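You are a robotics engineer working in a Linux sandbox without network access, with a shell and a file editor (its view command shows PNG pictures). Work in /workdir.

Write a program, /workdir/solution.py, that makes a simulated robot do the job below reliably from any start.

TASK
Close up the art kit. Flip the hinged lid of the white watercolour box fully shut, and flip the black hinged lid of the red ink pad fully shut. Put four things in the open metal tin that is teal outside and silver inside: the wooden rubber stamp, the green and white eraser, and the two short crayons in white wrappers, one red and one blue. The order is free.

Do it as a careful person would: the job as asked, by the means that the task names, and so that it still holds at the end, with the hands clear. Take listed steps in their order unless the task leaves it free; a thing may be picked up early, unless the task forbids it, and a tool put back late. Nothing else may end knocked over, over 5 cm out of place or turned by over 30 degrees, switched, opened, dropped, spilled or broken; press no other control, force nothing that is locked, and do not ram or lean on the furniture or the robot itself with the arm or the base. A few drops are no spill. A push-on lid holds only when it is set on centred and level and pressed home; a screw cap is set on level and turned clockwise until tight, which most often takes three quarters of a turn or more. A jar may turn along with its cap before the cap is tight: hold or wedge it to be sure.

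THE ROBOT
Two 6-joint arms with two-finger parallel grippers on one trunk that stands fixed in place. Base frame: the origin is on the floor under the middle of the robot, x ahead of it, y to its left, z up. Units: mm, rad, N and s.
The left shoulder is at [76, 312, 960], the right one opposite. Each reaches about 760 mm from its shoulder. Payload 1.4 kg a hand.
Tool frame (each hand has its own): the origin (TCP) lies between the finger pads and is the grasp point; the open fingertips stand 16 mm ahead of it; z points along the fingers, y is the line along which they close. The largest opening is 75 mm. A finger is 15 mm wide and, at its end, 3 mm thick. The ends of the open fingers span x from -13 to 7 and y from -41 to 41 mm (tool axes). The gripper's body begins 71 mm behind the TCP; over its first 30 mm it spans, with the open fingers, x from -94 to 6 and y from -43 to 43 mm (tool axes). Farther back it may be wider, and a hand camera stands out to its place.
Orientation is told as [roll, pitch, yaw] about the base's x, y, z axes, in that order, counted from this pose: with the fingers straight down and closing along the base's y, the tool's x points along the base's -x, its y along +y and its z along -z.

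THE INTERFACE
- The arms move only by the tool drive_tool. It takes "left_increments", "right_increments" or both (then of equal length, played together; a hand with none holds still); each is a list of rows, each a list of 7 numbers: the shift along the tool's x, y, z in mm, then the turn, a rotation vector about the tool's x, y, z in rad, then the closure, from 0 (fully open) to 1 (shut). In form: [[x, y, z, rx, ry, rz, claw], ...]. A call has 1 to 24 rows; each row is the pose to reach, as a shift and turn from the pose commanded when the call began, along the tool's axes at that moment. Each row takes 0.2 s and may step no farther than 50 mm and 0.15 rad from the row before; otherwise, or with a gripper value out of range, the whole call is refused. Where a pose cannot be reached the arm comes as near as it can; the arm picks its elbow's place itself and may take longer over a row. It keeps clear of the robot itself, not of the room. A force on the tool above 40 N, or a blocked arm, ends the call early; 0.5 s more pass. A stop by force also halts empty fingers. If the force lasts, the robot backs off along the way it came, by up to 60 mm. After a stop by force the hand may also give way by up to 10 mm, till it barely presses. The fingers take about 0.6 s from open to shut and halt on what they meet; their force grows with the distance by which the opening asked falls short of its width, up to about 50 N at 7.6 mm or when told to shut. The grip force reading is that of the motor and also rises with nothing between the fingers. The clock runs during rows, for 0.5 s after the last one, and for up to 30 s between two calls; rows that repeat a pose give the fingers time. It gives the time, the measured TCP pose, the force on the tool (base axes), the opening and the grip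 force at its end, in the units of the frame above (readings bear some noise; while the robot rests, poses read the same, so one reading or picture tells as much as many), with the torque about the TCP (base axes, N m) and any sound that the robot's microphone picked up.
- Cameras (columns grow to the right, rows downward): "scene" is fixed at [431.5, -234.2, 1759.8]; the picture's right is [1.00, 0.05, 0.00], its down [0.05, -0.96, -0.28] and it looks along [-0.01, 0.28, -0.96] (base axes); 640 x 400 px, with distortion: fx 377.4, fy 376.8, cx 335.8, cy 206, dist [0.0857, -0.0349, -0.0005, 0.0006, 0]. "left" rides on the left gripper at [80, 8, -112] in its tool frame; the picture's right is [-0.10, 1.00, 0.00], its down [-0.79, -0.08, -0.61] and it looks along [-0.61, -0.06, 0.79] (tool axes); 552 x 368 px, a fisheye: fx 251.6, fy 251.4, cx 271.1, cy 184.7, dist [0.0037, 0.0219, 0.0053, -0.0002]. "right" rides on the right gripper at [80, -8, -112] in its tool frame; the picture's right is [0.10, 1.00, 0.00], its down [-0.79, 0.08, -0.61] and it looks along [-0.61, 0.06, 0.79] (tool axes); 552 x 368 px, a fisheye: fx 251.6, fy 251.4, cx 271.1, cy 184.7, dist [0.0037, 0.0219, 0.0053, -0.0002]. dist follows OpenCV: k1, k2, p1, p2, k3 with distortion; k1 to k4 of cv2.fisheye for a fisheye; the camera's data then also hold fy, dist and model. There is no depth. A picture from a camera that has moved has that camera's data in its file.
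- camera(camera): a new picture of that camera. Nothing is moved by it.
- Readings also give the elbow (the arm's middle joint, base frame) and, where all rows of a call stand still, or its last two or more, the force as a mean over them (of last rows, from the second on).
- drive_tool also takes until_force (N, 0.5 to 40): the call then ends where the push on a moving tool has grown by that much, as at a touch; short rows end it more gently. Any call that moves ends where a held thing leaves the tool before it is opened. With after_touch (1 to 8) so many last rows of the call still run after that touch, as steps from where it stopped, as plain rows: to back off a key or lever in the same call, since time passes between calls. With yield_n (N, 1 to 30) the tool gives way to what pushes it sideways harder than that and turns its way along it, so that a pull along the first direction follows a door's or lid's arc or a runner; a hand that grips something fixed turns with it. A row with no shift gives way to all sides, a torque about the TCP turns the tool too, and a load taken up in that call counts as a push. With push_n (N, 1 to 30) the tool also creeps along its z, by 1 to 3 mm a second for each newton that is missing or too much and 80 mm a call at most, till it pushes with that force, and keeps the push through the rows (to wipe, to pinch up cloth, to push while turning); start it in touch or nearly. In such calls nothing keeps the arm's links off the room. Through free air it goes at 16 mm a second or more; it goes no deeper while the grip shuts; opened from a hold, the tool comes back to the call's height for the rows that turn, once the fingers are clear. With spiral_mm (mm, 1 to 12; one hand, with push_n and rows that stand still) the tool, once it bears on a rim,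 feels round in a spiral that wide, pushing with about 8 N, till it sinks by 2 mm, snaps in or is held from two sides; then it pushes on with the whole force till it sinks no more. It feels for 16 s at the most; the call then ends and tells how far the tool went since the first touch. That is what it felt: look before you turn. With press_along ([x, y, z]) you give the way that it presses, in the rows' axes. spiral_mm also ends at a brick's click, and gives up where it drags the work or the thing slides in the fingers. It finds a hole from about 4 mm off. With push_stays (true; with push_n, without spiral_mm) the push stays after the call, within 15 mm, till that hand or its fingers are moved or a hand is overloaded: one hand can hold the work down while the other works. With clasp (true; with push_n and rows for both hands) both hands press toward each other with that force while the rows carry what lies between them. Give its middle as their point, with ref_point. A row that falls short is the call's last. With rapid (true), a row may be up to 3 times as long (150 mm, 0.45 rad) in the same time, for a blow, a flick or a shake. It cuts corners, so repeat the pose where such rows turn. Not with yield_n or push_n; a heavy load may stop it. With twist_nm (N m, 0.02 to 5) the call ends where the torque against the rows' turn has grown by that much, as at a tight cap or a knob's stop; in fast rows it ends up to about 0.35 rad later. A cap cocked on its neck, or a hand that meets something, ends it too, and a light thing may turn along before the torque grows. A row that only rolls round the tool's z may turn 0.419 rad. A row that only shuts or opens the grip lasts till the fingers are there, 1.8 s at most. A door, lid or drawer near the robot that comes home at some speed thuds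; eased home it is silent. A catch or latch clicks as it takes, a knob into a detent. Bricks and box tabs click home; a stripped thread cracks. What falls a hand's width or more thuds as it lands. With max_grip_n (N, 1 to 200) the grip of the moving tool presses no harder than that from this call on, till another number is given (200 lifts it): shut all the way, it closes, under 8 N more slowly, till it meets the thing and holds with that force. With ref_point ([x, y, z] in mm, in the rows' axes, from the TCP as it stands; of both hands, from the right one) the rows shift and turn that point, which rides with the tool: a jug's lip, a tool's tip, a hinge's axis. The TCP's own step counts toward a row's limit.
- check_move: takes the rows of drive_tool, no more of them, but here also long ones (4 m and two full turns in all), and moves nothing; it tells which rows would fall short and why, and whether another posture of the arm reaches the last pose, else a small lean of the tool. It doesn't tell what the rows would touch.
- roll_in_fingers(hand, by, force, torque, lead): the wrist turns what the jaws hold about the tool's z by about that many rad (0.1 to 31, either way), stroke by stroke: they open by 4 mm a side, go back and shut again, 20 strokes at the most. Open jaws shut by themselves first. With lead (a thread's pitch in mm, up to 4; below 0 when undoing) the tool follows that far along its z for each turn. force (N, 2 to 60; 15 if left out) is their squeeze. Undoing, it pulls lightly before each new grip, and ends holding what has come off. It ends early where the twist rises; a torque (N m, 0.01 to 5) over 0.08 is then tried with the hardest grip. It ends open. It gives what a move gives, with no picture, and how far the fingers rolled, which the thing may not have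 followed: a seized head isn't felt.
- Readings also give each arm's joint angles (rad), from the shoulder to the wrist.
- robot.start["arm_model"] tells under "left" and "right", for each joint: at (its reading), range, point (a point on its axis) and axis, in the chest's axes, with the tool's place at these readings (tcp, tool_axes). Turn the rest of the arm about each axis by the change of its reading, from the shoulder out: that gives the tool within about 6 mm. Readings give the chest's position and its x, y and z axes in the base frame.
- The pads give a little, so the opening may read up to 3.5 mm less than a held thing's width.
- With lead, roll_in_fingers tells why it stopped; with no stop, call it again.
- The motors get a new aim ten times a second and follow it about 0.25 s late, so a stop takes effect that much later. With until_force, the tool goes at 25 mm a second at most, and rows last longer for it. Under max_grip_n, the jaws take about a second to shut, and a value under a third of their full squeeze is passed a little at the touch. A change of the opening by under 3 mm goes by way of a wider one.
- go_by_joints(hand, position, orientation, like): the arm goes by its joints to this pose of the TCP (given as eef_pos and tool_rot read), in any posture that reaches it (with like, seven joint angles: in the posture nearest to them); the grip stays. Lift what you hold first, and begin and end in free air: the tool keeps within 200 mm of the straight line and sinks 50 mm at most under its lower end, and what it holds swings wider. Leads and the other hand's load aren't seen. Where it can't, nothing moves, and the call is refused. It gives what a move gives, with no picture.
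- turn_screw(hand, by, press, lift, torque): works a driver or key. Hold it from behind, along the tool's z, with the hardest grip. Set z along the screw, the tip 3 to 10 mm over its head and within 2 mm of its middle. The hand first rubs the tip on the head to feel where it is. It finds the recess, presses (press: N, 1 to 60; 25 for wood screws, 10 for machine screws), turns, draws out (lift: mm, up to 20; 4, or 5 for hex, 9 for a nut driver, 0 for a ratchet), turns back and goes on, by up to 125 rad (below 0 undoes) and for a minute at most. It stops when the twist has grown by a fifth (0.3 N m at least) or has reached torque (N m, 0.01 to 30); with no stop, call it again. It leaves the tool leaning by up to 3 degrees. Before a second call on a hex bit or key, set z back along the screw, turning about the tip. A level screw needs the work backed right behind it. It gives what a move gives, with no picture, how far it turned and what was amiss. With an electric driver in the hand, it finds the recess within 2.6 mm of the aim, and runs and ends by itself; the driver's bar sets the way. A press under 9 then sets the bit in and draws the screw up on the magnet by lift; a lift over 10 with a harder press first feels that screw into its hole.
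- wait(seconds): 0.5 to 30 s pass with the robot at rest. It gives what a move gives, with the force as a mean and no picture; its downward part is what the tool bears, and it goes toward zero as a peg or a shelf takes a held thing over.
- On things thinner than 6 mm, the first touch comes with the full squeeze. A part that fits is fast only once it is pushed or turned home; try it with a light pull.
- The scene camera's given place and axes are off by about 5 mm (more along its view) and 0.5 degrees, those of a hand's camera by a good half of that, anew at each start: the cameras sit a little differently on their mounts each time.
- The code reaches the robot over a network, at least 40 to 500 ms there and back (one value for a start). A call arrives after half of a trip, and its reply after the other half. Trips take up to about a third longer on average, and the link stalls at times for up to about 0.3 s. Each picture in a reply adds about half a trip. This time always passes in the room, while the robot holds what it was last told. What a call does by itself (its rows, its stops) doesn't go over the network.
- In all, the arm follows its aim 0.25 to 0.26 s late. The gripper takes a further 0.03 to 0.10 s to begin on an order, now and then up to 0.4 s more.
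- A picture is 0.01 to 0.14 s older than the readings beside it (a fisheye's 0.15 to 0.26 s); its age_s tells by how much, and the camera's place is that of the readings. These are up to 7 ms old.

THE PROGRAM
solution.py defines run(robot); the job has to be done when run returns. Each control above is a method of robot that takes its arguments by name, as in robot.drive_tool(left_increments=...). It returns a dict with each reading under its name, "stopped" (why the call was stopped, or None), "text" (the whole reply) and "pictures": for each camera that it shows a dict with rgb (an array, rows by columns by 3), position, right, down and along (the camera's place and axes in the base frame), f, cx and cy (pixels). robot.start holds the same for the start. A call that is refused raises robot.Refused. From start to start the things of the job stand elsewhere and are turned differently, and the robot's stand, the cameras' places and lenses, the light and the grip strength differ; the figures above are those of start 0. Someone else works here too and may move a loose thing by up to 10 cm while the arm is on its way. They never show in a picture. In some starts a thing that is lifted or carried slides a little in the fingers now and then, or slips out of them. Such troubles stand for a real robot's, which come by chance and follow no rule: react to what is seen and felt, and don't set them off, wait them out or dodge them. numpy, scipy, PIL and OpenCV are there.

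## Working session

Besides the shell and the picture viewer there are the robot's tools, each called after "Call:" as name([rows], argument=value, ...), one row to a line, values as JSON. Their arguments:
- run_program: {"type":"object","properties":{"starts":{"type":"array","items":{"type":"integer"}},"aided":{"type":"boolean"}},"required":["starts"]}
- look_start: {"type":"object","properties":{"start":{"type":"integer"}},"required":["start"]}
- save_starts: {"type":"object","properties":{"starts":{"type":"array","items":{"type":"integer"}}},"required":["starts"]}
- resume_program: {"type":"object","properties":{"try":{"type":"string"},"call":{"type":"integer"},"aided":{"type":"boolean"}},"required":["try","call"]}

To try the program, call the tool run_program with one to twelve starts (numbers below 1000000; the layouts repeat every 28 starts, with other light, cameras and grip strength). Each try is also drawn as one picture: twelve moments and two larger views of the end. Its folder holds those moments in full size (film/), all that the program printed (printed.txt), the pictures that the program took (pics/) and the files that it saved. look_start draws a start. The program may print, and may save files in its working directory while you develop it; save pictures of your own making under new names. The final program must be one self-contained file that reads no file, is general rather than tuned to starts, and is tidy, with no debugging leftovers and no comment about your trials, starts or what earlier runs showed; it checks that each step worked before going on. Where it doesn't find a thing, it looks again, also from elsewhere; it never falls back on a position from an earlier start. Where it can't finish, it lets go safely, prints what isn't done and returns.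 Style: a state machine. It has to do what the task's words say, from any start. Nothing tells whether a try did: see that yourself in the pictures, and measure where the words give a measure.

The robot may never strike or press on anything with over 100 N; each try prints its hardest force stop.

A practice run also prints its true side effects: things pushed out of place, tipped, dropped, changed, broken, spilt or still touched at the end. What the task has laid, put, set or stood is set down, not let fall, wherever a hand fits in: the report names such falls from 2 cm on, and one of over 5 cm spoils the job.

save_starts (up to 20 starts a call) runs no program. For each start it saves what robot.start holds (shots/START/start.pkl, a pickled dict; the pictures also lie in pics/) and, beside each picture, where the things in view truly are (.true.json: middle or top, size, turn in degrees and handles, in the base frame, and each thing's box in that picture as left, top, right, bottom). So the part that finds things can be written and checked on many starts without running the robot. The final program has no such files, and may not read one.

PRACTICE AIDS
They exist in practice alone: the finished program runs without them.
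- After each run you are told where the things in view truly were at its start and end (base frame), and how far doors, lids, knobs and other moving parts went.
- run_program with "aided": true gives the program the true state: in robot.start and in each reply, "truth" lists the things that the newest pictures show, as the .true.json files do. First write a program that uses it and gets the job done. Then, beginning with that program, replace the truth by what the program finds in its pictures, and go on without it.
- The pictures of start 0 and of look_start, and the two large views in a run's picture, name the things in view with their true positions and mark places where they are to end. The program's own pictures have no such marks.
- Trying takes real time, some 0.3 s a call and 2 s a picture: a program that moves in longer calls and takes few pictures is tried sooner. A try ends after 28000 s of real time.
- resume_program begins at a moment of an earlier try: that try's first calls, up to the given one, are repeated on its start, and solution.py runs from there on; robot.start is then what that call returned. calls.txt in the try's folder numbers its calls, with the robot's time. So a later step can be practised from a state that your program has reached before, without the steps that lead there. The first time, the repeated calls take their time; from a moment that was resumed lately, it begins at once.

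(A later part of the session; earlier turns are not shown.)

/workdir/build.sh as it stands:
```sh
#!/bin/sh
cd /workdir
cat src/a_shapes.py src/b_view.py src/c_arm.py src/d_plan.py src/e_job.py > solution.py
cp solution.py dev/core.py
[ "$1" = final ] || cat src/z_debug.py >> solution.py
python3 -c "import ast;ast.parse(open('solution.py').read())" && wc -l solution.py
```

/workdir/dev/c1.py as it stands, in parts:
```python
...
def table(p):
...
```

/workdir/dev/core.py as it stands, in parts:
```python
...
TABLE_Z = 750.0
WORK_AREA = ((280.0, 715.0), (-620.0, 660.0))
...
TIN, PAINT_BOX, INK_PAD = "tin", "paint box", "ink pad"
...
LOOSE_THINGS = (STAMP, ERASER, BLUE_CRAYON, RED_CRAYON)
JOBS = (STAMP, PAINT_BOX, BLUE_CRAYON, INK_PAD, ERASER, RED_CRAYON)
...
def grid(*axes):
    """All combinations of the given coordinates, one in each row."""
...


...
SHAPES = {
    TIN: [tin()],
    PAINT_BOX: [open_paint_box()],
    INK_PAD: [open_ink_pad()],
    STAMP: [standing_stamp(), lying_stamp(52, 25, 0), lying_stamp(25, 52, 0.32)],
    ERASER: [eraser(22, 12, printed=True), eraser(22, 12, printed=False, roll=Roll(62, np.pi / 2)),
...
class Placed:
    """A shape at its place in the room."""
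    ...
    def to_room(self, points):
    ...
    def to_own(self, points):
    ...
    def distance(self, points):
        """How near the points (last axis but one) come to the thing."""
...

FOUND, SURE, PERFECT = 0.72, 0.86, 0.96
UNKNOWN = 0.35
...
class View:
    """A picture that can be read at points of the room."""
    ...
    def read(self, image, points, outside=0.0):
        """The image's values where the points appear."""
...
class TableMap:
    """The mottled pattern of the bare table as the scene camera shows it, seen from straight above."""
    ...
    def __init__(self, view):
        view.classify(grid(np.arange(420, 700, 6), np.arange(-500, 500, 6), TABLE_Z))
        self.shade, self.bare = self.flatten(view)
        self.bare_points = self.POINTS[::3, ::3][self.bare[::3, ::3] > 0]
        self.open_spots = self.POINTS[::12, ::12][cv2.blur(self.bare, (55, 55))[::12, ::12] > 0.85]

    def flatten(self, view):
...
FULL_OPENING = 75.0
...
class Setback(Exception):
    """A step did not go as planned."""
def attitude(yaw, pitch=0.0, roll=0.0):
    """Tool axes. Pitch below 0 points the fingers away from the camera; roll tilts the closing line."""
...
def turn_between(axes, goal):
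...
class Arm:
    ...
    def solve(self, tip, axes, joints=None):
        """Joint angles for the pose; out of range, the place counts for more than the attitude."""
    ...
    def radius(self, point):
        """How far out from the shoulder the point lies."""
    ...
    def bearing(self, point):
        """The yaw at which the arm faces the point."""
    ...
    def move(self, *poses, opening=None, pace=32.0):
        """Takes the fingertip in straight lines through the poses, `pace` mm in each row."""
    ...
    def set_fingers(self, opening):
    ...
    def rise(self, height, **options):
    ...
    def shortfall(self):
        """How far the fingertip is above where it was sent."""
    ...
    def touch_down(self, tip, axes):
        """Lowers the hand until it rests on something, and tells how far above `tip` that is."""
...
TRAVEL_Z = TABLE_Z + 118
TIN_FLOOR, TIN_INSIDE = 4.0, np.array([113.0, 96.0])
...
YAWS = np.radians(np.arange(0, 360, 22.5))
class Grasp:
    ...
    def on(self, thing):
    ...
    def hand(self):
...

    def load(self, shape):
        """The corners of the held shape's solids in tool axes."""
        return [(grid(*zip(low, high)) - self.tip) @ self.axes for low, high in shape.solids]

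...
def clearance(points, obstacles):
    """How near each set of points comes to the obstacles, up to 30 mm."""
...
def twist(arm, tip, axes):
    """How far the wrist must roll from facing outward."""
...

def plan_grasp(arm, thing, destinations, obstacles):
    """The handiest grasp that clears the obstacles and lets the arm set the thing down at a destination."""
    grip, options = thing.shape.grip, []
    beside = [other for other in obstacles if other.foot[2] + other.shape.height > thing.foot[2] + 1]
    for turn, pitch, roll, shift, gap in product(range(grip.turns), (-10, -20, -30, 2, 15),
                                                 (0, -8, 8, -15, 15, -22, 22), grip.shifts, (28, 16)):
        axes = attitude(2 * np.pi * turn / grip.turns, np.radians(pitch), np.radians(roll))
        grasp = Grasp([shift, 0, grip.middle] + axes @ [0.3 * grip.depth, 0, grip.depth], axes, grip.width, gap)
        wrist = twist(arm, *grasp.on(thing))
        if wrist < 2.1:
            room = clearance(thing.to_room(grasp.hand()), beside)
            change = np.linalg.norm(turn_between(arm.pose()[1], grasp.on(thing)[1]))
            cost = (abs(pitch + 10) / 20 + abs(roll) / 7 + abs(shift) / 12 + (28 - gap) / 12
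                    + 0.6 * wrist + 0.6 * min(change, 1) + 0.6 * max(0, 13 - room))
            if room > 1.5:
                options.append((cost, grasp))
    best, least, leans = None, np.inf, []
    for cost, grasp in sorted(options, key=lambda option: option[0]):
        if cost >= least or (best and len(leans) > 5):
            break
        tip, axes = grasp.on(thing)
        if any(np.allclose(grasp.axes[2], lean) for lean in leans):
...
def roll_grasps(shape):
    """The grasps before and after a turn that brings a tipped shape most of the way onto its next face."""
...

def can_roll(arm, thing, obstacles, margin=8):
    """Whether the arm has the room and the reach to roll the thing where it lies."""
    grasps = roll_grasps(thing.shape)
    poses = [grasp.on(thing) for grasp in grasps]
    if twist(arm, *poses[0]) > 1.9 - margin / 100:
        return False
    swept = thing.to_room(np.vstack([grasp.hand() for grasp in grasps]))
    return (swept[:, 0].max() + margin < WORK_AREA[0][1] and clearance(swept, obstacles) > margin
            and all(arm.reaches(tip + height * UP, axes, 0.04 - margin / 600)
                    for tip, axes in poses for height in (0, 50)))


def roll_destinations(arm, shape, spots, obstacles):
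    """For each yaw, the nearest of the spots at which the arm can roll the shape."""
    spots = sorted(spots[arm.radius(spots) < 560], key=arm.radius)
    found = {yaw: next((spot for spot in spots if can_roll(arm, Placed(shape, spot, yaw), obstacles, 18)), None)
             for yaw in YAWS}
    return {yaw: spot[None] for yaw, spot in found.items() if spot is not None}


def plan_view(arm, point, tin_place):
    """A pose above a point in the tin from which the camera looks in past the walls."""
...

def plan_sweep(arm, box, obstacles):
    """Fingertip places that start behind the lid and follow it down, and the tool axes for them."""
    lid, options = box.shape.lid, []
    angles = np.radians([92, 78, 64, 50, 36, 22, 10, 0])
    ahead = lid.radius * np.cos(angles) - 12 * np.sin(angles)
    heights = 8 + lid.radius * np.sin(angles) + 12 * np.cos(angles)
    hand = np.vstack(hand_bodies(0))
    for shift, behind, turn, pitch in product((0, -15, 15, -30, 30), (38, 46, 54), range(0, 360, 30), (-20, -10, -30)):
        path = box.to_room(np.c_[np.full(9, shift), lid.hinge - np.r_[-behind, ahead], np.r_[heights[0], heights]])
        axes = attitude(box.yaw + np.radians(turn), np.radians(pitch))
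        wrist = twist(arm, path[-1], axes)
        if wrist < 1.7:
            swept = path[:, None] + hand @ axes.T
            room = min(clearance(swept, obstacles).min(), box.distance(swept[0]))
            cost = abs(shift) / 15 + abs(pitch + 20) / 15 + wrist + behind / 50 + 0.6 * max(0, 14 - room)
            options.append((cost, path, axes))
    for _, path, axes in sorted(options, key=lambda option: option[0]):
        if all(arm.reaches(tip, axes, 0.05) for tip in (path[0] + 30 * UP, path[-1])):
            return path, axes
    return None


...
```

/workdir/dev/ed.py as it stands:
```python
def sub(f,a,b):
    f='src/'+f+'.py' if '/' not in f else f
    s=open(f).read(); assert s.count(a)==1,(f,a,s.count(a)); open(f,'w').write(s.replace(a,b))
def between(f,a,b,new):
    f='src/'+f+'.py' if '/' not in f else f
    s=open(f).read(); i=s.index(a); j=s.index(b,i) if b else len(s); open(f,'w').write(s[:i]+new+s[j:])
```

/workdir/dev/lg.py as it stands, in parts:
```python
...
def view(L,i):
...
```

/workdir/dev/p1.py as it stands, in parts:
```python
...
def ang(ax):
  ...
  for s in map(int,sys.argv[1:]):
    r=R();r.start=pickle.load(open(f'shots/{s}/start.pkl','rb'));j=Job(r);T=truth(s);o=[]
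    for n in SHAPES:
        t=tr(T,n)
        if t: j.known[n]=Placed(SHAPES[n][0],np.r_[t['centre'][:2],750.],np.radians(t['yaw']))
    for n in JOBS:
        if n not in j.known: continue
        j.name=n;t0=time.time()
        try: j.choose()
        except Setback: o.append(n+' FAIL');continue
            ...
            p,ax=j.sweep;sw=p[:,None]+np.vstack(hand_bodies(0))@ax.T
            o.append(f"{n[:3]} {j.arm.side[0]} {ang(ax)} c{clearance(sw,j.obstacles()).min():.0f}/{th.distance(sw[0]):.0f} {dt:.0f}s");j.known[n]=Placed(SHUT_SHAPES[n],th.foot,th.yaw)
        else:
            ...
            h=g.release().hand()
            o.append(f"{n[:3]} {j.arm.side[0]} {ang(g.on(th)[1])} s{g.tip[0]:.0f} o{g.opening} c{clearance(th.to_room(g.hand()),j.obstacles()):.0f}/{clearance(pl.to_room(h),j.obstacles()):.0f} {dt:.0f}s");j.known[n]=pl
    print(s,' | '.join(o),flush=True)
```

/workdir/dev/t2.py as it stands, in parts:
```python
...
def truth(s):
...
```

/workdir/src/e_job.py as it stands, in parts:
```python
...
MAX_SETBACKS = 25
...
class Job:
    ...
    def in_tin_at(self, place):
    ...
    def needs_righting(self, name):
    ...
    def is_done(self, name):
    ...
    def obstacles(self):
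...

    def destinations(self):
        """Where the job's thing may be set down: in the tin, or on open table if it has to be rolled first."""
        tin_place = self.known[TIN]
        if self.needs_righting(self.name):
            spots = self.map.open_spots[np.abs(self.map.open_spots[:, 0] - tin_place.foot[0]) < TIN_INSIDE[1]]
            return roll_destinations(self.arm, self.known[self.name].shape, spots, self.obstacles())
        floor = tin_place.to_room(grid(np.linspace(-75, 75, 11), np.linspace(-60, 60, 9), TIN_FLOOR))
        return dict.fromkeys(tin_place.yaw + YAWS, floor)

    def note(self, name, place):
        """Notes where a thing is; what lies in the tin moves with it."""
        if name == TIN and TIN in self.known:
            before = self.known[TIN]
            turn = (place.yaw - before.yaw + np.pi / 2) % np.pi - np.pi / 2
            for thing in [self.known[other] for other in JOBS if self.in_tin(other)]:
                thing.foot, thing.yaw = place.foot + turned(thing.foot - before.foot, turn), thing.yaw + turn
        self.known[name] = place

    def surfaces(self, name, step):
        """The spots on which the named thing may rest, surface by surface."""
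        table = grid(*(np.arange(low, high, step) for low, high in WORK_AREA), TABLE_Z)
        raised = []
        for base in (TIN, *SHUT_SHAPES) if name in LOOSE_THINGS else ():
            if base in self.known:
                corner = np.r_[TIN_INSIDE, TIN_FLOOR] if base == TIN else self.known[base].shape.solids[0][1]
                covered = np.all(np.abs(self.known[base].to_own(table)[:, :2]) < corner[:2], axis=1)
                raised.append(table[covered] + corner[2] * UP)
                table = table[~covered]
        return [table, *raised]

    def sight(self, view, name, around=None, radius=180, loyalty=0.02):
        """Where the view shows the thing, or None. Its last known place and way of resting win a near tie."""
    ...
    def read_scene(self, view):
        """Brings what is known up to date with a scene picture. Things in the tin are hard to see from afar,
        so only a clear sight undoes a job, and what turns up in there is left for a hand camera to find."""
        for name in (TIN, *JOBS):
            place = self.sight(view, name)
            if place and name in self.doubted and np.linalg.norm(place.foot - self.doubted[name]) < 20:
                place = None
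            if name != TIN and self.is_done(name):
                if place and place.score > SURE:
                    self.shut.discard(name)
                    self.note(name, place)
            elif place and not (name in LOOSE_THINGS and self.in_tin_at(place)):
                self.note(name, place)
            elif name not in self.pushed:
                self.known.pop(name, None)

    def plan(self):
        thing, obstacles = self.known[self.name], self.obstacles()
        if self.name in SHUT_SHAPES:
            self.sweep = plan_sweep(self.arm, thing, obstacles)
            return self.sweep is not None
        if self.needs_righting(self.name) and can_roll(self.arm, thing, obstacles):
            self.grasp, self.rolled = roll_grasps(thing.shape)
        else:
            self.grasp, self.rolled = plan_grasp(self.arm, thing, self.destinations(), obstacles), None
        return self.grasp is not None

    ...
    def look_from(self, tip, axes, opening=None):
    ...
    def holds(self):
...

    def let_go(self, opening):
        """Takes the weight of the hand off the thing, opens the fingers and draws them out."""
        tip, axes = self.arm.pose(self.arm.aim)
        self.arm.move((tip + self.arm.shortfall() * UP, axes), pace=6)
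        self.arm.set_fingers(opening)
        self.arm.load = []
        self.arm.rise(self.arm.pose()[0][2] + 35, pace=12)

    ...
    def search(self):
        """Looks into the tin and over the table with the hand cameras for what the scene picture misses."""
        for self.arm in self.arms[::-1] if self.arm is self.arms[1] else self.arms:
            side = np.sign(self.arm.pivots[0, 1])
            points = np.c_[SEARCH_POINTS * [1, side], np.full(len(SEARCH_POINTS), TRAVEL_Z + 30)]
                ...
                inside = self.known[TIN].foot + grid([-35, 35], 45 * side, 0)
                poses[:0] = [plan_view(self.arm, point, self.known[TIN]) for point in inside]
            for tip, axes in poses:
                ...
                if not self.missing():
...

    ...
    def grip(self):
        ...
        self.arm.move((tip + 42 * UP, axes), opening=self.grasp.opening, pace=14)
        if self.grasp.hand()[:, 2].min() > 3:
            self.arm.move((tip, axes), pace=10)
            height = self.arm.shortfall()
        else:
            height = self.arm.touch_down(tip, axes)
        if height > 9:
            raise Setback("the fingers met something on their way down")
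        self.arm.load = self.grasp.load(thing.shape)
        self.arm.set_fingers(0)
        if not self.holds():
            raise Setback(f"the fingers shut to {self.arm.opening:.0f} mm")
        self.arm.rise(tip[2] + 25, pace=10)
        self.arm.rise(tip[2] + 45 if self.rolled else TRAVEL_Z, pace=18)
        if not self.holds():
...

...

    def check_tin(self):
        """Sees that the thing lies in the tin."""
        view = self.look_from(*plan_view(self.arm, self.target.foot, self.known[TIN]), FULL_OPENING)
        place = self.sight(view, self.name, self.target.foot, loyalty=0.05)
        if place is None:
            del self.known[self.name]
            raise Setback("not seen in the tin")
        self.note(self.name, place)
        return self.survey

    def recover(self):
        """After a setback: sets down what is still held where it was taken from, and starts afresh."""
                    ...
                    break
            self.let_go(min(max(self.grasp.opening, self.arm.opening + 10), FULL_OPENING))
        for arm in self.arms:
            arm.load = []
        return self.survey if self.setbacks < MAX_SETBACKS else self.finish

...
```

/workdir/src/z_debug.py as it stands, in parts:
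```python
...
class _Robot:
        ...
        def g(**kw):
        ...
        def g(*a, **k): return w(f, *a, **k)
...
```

View /workdir/dev/m2.png

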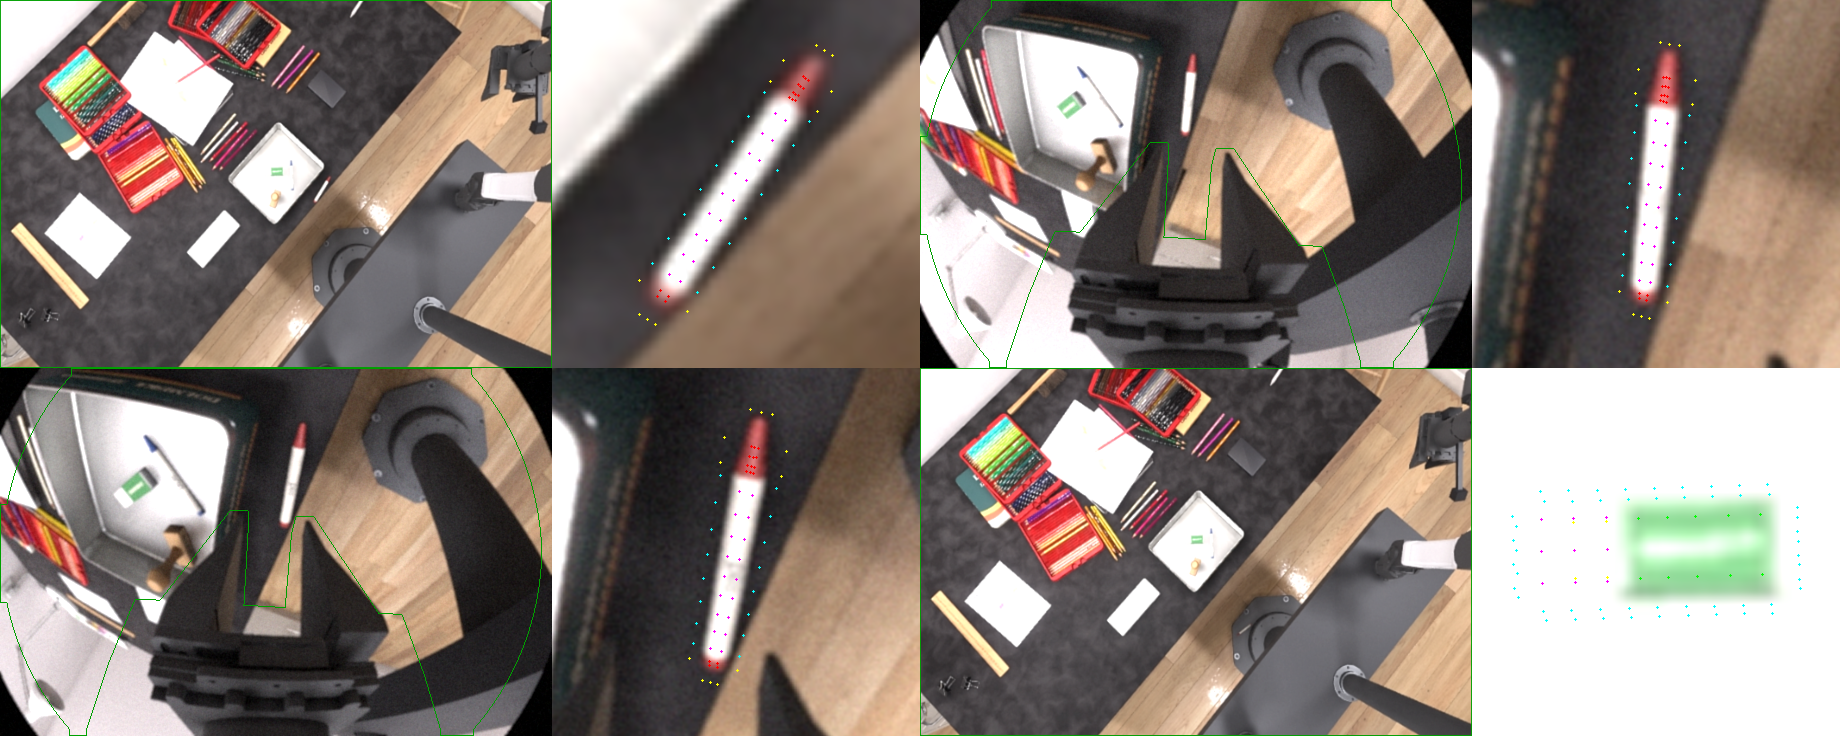

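View /workdir/dev/m1.png

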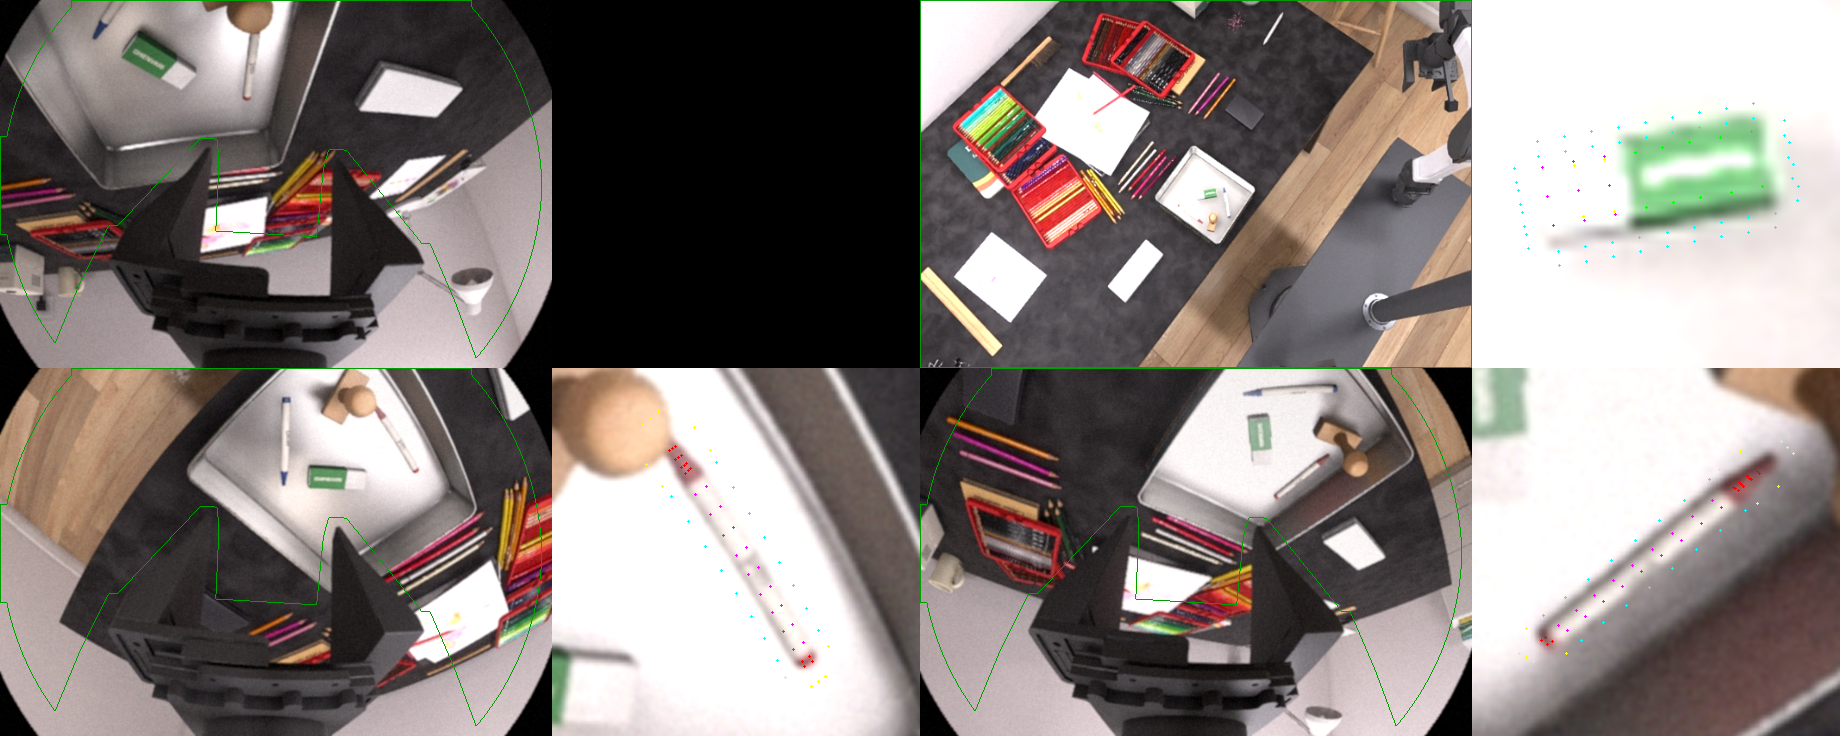

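```bash
cd /workdir && cat > /tmp/e6.py <<'E'
import sys; sys.path.insert(0,'dev')
from ed import *
sub('b_view','''        self.open_spots = self.POINTS[::12, ::12][cv2.blur(self.bare, (55, 55))[::12, ::12] > 0.85]
''','''        self.edge = self.near_edge(view)
        clear = (cv2.blur(self.bare, (55, 55)) > 0.85) & (self.inside(self.POINTS) > 60)
        self.open_spots = self.POINTS[::12, ::12][clear[::12, ::12]]

    @staticmethod
    def near_edge(view):
        """The table's near edge, as its x at y = 0 and its slope: the line where the picture turns dark."""
        lines, ys = grid(np.arange(*WORK_AREA[0], 1.5), np.linspace(-0.06, 0.06, 25)), np.arange(-500, 501, 20)
        points = np.stack(np.broadcast_arrays(lines[:, :1] + lines[:, 1:] * ys, ys, TABLE_Z), -1)
        before, beyond = (view.read(view.colours["dark"], points + [step, 0, 0]).mean(1) for step in (-4, 4))
        contrast = beyond - before
        return np.average(lines, axis=0, weights=np.exp(60 * (contrast - contrast.max())))

    def inside(self, points):
        """How far beyond the table's near edge the points lie."""
        return points[..., 0] - self.edge[0] - self.edge[1] * points[..., 1]
''')
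sub('d_plan','''    def load(self, shape):''','''    def lowest_ends(self):
        """The corners of the fingertips that come down on the ground; none if they stay above it."""
        ends = grid([-6, 7], [-self.opening / 2, self.opening / 2], 0) @ self.axes.T + self.tip
        return ends[ends[:, 2] < 3.5]

    def load(self, shape):''')
sub('d_plan','''def plan_grasp(arm, thing, destinations, obstacles):
    """The handiest grasp that clears the obstacles and lets the arm set the thing down at a destination."""''',
'''def plan_grasp(arm, thing, destinations, obstacles, table_map):
    """The handiest grasp that clears the obstacles and lets the arm set the thing down at a destination.
    The fingers should come down on the table, since beside it they would catch on its edge as they shut."""''')
sub('d_plan','grip.shifts, (28, 16)):','grip.shifts, (28, 16, 12)):')
sub('d_plan','''            cost = (abs(pitch + 10) / 20 + abs(roll) / 7 + abs(shift) / 12 + (28 - gap) / 12
                    + 0.6 * wrist + 0.6 * min(change, 1) + 0.6 * max(0, 13 - room))''','''            footing = table_map.inside(thing.to_room(grasp.lowest_ends())).min(initial=6)
            cost = (abs(pitch + 10) / 20 + abs(roll) / 7 + abs(shift) / 12 + (28 - gap) ** 2 / 120
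                    + 0.6 * wrist + 0.6 * min(change, 1) + 0.6 * max(0, 13 - room) + 1.2 * (6 - footing))''')
sub('d_plan','''def can_roll(arm, thing, obstacles, margin=8):''','''def can_roll(arm, thing, obstacles, table_map, margin=8):''')
sub('d_plan','''    if twist(arm, *poses[0]) > 1.9 - margin / 100:''','''    if twist(arm, *poses[0]) > 1.9 - margin / 100 or table_map.inside(thing.foot) < 40 + margin:''')
between('d_plan','def roll_destinations','def plan_sweep','''def roll_destinations(arm, shape, obstacles, table_map):
    """For each yaw, the nearest open spot at which the arm can roll the shape."""
    spots = sorted(table_map.open_spots[arm.radius(table_map.open_spots) < 560], key=arm.radius)
    found = {}
    for yaw, spot in product(YAWS, spots):
        if yaw not in found and can_roll(arm, Placed(shape, spot, yaw), obstacles, table_map, margin=18):
            found[yaw] = spot[None]
    return found


def plan_views(arm, point, tin_place):
    """Poses above a point in the tin, first those from which the camera looks in past the walls."""
    def cost(pose):
        camera = tin_place.to_own(pose[0] + pose[1] @ arm.camera_offset)
        outside = (np.abs(camera[:2]) - TIN_INSIDE).max()
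        return max(outside, 15) + 10 * np.linalg.norm(turn_between(arm.pose()[1], pose[1]))

    tip = np.r_[point[:2], TRAVEL_Z]
    turns = np.linspace(-1.8, 1.8, 7)
    return sorted((arm.pose(arm.solve(tip, attitude(arm.bearing(tip) + turn))) for turn in turns), key=cost)


''')
between('e_job','    def destinations','    def note(','''    def destinations(self):
        """Where the job's thing may be set down: in the tin, or on open table if it has to be rolled first."""
        if self.needs_righting(self.name):
            return roll_destinations(self.arm, self.known[self.name].shape, self.obstacles(), self.map)
        floor = grid(np.linspace(-75, 75, 11), np.linspace(-60, 60, 9), TIN_FLOOR)
        return dict.fromkeys(self.known[TIN].yaw + YAWS, self.known[TIN].to_room(floor))

''')
sub('e_job','''        if self.needs_righting(self.name) and can_roll(self.arm, thing, obstacles):
            self.grasp, self.rolled = roll_grasps(thing.shape)
        else:
            self.grasp, self.rolled = plan_grasp(self.arm, thing, self.destinations(), obstacles), None
''','''        if self.needs_righting(self.name) and can_roll(self.arm, thing, obstacles, self.map):
            self.grasp, self.rolled = roll_grasps(thing.shape)
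        else:
            self.grasp, self.rolled = plan_grasp(self.arm, thing, self.destinations(), obstacles, self.map), None
''')
sub('e_job','''        return [table, *raised]
''','''        return [table[self.map.inside(table) > -45], *raised]
''')
sub('e_job','if self.grasp.hand()[:, 2].min() > 3:\n            self.arm.move((tip, axes), pace=10)\n            height = self.arm.shortfall()\n        else:\n            height = self.arm.touch_down(tip, axes)\n',
 'if len(self.grasp.lowest_ends()):\n            height = self.arm.touch_down(tip, axes)\n        else:\n            self.arm.move((tip, axes), pace=10)\n            height = self.arm.shortfall()\n')
sub('e_job','''        self.arm.load = self.grasp.load(thing.shape)
        self.arm.set_fingers(0)
        if not self.holds():
            raise Setback(f"the fingers shut to {self.arm.opening:.0f} mm")
''','''        self.arm.set_fingers(0)
        if not self.holds():
            raise Setback(f"the fingers shut to {self.arm.opening:.0f} mm")
        self.arm.load = self.grasp.load(thing.shape)
''')
sub('e_job','''            self.let_go(min(max(self.grasp.opening, self.arm.opening + 10), FULL_OPENING))
''','''            self.let_go(min(max(self.grasp.opening, self.arm.opening + 10), FULL_OPENING))
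        elif self.name in LOOSE_THINGS and self.arm and self.arm.asked_opening == 0 and self.arm.opening > 2.5:
            self.arm.set_fingers(min(max(self.grasp.opening, self.arm.opening + 10), FULL_OPENING))
''')
between('e_job','    def check_tin','    def recover','''    def check_tin(self):
        """Sees that the thing lies in the tin, if need be from several sides."""
        for pose in plan_views(self.arm, self.target.foot, self.known[TIN])[:4]:
            place = self.sight(self.look_from(*pose, FULL_OPENING), self.name, self.target.foot, 110, loyalty=0.05)
            if place and (self.in_tin_at(place) or place.score > SURE):
                self.note(self.name, place)
                return self.survey
        del self.known[self.name]
        raise Setback("not seen in the tin")

''')
sub('e_job','''poses[:0] = [plan_view(self.arm, point, self.known[TIN]) for point in inside]''','''poses[:0] = [pose for point in inside for pose in plan_views(self.arm, point, self.known[TIN])[:3:2]]''')
between('e_job','''        for name in (TIN, *JOBS):
            place = self.sight(view, name)''','''    def plan(self)''','''        for name in (TIN, *JOBS):
            if name != TIN and self.is_done(name):
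                place = self.sight(view, name, self.known[name].foot)
                if place and place.score > CERTAIN:
                    self.shut.discard(name)
                    self.note(name, place)
                continue
            place = self.sight(view, name)
            doubted = place and np.linalg.norm(place.foot - self.doubted.get(name, np.inf)) < 20
            if place and not doubted and not (name in LOOSE_THINGS and self.in_tin_at(place)):
                self.note(name, place)
            elif name not in self.pushed:
                self.known.pop(name, None)

''')
sub('b_view','FOUND, SURE, PERFECT = 0.72, 0.86, 0.96','FOUND, SURE, CERTAIN, PERFECT = 0.72, 0.85, 0.9, 0.96')
E
python3 /tmp/e6.py; grep -n "def recover" -A22 src/e_job.py
```

```text
325:    def recover(self):
326-        """After a setback: sets down what is still held where it was taken from, and starts afresh."""
327-        if self.arm and self.arm.load and self.arm.opening > 2.5:
328-            tip, axes = self.grasp.on(self.known[self.name])
329-            for _ in range(3):
330-                with suppress(Setback):
331-                    if np.linalg.norm(self.arm.pose()[0][:2] - tip[:2]) > 20:
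332-                        self.arm.rise(TRAVEL_Z, pace=18)
333-                        self.arm.move((np.r_[tip[:2], TRAVEL_Z], axes), pace=22)
334-                    self.arm.touch_down(tip, axes)
335-                    break
336-            self.let_go(min(max(self.grasp.opening, self.arm.opening + 10), FULL_OPENING))
337-        elif self.name in LOOSE_THINGS and self.arm and self.arm.asked_opening == 0 and self.arm.opening > 2.5:
338-            self.arm.set_fingers(min(max(self.grasp.opening, self.arm.opening + 10), FULL_OPENING))
339-        for arm in self.arms:
340-            arm.load = []
341-        return self.survey if self.setbacks < MAX_SETBACKS else self.finish
342-
343-    def finish(self):
344-        """Takes the hands clear and tells how the job stands."""
345-        for arm in self.arms:
346-            with suppress(Setback, self.robot.Refused):
347-                arm.park()
```

```bash
cd /workdir && cat > /tmp/e7.py <<'E'
import sys; sys.path.insert(0,'dev')
from ed import *
between('e_job','    def recover','    def finish','''    def recover(self):
        """After a setback: lets go of what is still gripped, where it was taken from, and starts afresh."""
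        arm = self.arm
        if arm and self.grasp and arm.asked_opening == 0 and arm.opening > 2.5:
            opening = min(max(self.grasp.opening, arm.opening + 10), FULL_OPENING)
            if arm.load:
                self.put_back()
                self.let_go(opening)
            else:
                arm.set_fingers(opening)
        for arm in self.arms:
            arm.load = []
        return self.survey if self.setbacks < MAX_SETBACKS else self.finish

''')
sub('e_job','''    def let_go(self, opening):''','''    def put_back(self):
        tip, axes = self.grasp.on(self.known[self.name])
        for _ in range(3):
            with suppress(Setback):
                if np.linalg.norm(self.arm.pose()[0][:2] - tip[:2]) > 20:
                    self.arm.rise(TRAVEL_Z, pace=18)
                    self.arm.move((np.r_[tip[:2], TRAVEL_Z], axes), pace=22)
                self.arm.touch_down(tip, axes)
                return

    def let_go(self, opening):''')
sub('dev/p1.py',"T=truth(s);o=[]\n","T=truth(s);o=[];j.map=TableMap(View(r.start['pictures']['scene']));o.append(f'edge {j.map.edge[0]:.0f} {j.map.edge[1]:.3f}')\n")
sub('dev/p1.py',"""/{clearance(pl.to_room(h),j.obstacles()):.0f} {dt:.0f}s""","""/{clearance(pl.to_room(h),j.obstacles()):.0f} f{j.map.inside(th.to_room(g.lowest_ends())).min(initial=99):.0f} {dt:.0f}s""")
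sub('dev/p1.py',"""            o.append(f"{n[:3]} {j.arm.side[0]} {ang(ax)} c{clearance(sw,j.obstacles()).min():.0f}/{th.distance(sw[0]):.0f} {dt:.0f}s");""","            ")
sub('dev/p1.py',"""        if t: j.known[n]=Placed(SHAPES[n][0],np.r_[t['centre'][:2],750.],np.radians(t['yaw']))
""","""        if t: j.known[n]=Placed(SHAPES[n][0],np.r_[t['centre'][:2],750.],np.radians(t['yaw']))
    v=View(r.start['pictures']['scene']);TableMap(v);k=j.known[PAINT_BOX];off=max(v.search(k.shape,k.foot+grid(np.arange(-70,70,4),np.arange(-70,70,4),0)),key=lambda f:f.score).foot-k.foot
    for k in j.known.values(): k.foot=k.foot+off
    o.append(f'true {j.map.edge[0]-off[0]:.0f}')
""")
E
python3 /tmp/e7.py; ./build.sh; export OMP_NUM_THREADS=1 OPENBLAS_NUM_THREADS=1 && (python3 dev/p1.py $(seq 0 13) > /tmp/pa.txt 2>&1 & python3 dev/p1.py $(seq 14 27) > /tmp/pb.txt 2>&1; wait; cat /tmp/pa.txt /tmp/pb.txt | sed 's/\. / /g; s/  */ /g' | cut -c1-260)
```

```text
1427 solution.py
0 edge 373 0.001 | true 370 | sta l [-10 0 -10.] s-2 o53 c20/22 f99 1s | blu l [-20 0 -74.] s0 o36 c13/19 f75 1s | era r [-30 -0 82.] s1 o50 c30/16 f99 1s | red r [-20 0 51.] s0 o36 c30/14 f29 1s
1 edge 372 0.004 | true 370 | sta l [-10 0 -1.] s-3 o53 c30/20 f99 1s | blu l [-10 0 -68.] s-0 o36 c30/15 f99 1s | era r [-10 0 95.] s-1 o50 c30/17 f92 1s | red r [-10 0 70.] s0 o36 c30/16 f9 1s
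2 edge 357 0.008 | true 368 | sta l [-10 0 -17.] s-2 o53 c23/23 f99 1s | blu l [-10 0 -43.] s0 o36 c30/19 f42 1s | era r [-10 0 -38.] s-1 o50 c26/16 f99 0s | red r [-10 8 105.] s0 o36 c22/25 f32 1s
3 edge 371 -0.002 | true 370 | sta l [-10 0 -3.] s-3 o53 c30/21 f99 1s | blu l [-10 0 37.] s0 o36 c30/18 f52 1s | era r [-10 -8 17.] s9 o34 c11/30 f99 0s | red r [-20 0 -55.] s-0 o36 c30/20 f75 1s
4 edge 306 -0.002 | true 317 | sta l [-10 0 -4.] s-0 o53 c30/21 f99 1s | blu l [-10 0 13.] s0 o36 c30/19 f29 1s | era r [-10 0 28.] s-1 o50 c30/16 f30 0s | red r [-10 0 -80.] s0 o36 c30/19 f99 1s
5 edge 427 -0.005 | true 423 | sta l [-20 0 1.] s1 o53 c21/21 f99 1s | blu l [-30 0 88.] s-1 o36 c30/25 f56 2s | era r [-10 -15 124.] s-1 o50 c30/11 f99 2s | red r [-30 0 47.] s1 o36 c30/6 f11 2s
6 edge 314 -0.001 | true 318 | sta l [-10 0 1.] s0 o53 c30/21 f99 1s | blu l [-10 0 12.] s0 o36 c30/19 f30 1s | era r [-10 0 -24.] s1 o50 c23/16 f99 0s | red r [-10 0 82.] s-0 o36 c30/17 f7 1s
7 edge 361 0.002 | true 368 | sta l [-10 0 -21.] s0 o53 c28/21 f99 1s | blu l [-10 8 -80.] s0 o24 c13/13 f91 1s | era r [-10 8 -4.] s-1 o50 c13/18 f34 0s | red r [-10 0 -80.] s-0 o36 c30/16 f22 1s
8 edge 416 -0.001 | true 420 | sta l [-10 0 -11.] s2 o53 c26/20 f99 1s | blu l [-10 0 40.] s-0 o36 c25/20 f63 0s | era r [-30 0 11.] s1 o50 c26/19 f99 1s | red r [-20 0 -28.] s0 o36 c30/12 f51 1s
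9 edge 424 -0.002 | true 421 | sta l [-10 0 4.] s2 o53 c30/20 f99 1s | blu l [-20 0 106.] s0 o36 c30/20 f51 1s | era r [-20 0 -0.] s-0 o50 c30/12 f99 1s | red r [-30 0 -67.] s-1 o36 c30/15 f72 1s
10 edge 380 -0.006 | true 369 | sta l [-10 0 21.] s3 o53 c19/21 f99 1s | blu l [-10 0 -78.] s-0 o36 c30/18 f34 1s | era r [-20 0 -46.] s0 o50 c26/16 f99 1s | red r [-20 15 5.] s-0 o36 c12/19 f99 1s
11 edge 368 0.003 | true 371 | sta l [-10 0 -21.] s-3 o53 c30/22 f99 1s | blu l [-20 -0 58.] s-0 o36 c30/15 f12 1s | era r [-10 0 -53.] s-1 o50 c30/18 f37 1s | red r [-10 0 2.] s0 o36 c30/13 f47 0s
12 edge 361 -0.005 | true 371 | sta l [-10 0 -53.] s2 o53 c19/22 f99 1s | blu l [-20 0 76.] s-0 o36 c30/16 f73 1s | era r [-20 0 74.] s-0 o50 c15/16 f58 1s | red r [-10 0 -81.] s0 o36 c30/16 f27 1s
13 edge 364 -0.004 | true 370 | sta l [-10 0 7.] s3 o53 c12/22 f99 1s | blu l [-10 0 39.] s-0 o36 c30/18 f31 1s | era r [-10 0 -36.] s1 o50 c17/16 f83 1s | red r [-10 0 -15.] s0 o36 c21/20 f99 1s
14 edge 371 0.002 | true 370 | sta l [-10 0 9.] s3 o53 c30/20 f99 1s | blu l [-10 0 53.] s0 o36 c30/15 f48 0s | era r [ 2 0 -16.] s8 o50 c14/15 f87 1s | red r [-20 0 36.] s0 o36 c30/16 f80 1s
15 edge 427 0.001 | true 419 | sta l [-10 0 2.] s2 o53 c30/22 f99 1s | blu l [-20 0 91.] s0 o36 c30/15 f97 1s | era r [-20 0 14.] s0 o50 c30/13 f56 1s | red r [-30 -15 97.] s-21 o24 c12/16 f22 2s
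16 edge 311 -0.004 | true 322 | sta l [-10 0 3.] s-0 o53 c30/21 f99 1s | blu l [-10 0 71.] s-0 o36 c30/20 f5 1s | era r [-10 0 74.] s-1 o50 c20/21 f99 1s | red r [-30 8 83.] s-11 o36 c15/19 f39 1s
17 edge 355 -0.000 | true 370 | sta l [-10 0 -13.] s-3 o53 c30/22 f99 1s | blu l [-10 0 -61.] s-0 o36 c30/18 f19 1s | era r [-20 0 57.] s0 o50 c30/18 f6 0s | red r [-20 -8 99.] s-0 o20 c13/14 f7 1s
18 edge 366 -0.001 | true 368 | sta l [-10 0 -16.] s3 o53 c25/20 f99 1s | blu l [-10 0 -42.] s0 o36 c25/16 f61 1s | era r [-20 0 -36.] s0 o50 c30/22 f99 1s | red r [-20 0 -51.] s0 o36 c30/12 f12 1s
19 edge 373 -0.001 | true 370 | sta l [-10 0 -19.] s3 o53 c30/20 f99 1s | blu l [-10 0 78.] s-0 o36 c17/15 f75 1s | era r [-20 0 34.] s0 o50 c30/23 f99 0s | red r [-10 0 49.] s0 o36 c30/16 f67 1s
20 edge 417 0.001 | true 420 | sta l [-10 0 -3.] s2 o53 c30/21 f99 1s | blu l [-20 0 -3.] s-0 o36 c30/15 f41 1s | era r [-20 0 27.] s0 o50 c13/22 f95 0s | red r [-20 0 17.] s-0 o36 c30/15 f25 1s
21 edge 381 0.003 | true 370 | sta l [-10 0 -18.] s-2 o53 c30/21 f99 1s | blu l [-10 0 93.] s-0 o36 c30/18 f28 1s | era r [-10 15 -2.] s1 o50 c14/24 f99 0s | red r [-10 0 78.] s-0 o36 c30/19 f99 1s
22 edge 372 0.001 | true 370 | sta l [-10 0 0.] s-3 o53 c25/23 f99 1s | blu l [-10 0 -1.] s0 o36 c30/19 f57 1s | era r [-10 0 -95.] s-1 o50 c29/16 f99 1s | red r [-20 0 84.] s0 o36 c30/20 f49 1s
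23 edge 365 0.008 | true 366 | sta l [-10 0 -15.] s0 o53 c30/23 f99 1s | blu l [-10 0 2.] s0 o36 c30/19 f44 1s | era r [-20 0 -34.] s-0 o50 c18/17 f96 1s | red r [-20 0 5.] s0 o36 c19/15 f99 1s
24 edge 355 -0.005 | true 371 | sta l [-10 0 5.] s-3 o53 c30/21 f99 1s | blu l [-10 0 16.] s0 o36 c30/19 f44 1s | era r [-10 0 -53.] s1 o50 c15/18 f99 1s | red r [-10 8 97.] s0 o36 c30/16 f25 1s
25 edge 381 0.001 | true 368 | sta l [-10 -0 -19.] s3 o53 c28/23 f99 1s | blu l [-10 0 21.] s-0 o36 c30/19 f42 1s | era r [-20 0 20.] s0 o50 c30/18 f87 1s | red r [-20 0 -68.] s-0 o36 c30/13 f7 1s
26 edge 373 -0.009 | true 372 | sta l [-10 0 -6.] s2 o53 c19/22 f99 1s | blu l [-20 0 -57.] s-0 o36 c22/16 f66 1s | era r [-10 0 3.] s-1 o50 c30/16 f74 0s | red r [-10 15 18.] s0 o36 c14/21 f64 1s
27 edge 367 0.004 | true 368 | sta l [-10 0 -22.] s-0 o53 c30/21 f99 1s | blu l [-10 0 -35.] s0 o36 c30/19 f33 1s | era r [-30 8 32.] s1 o50 c16/16 f99 0s | red r [-10 0 -42.] s0 o36 c30/19 f18 1s
```

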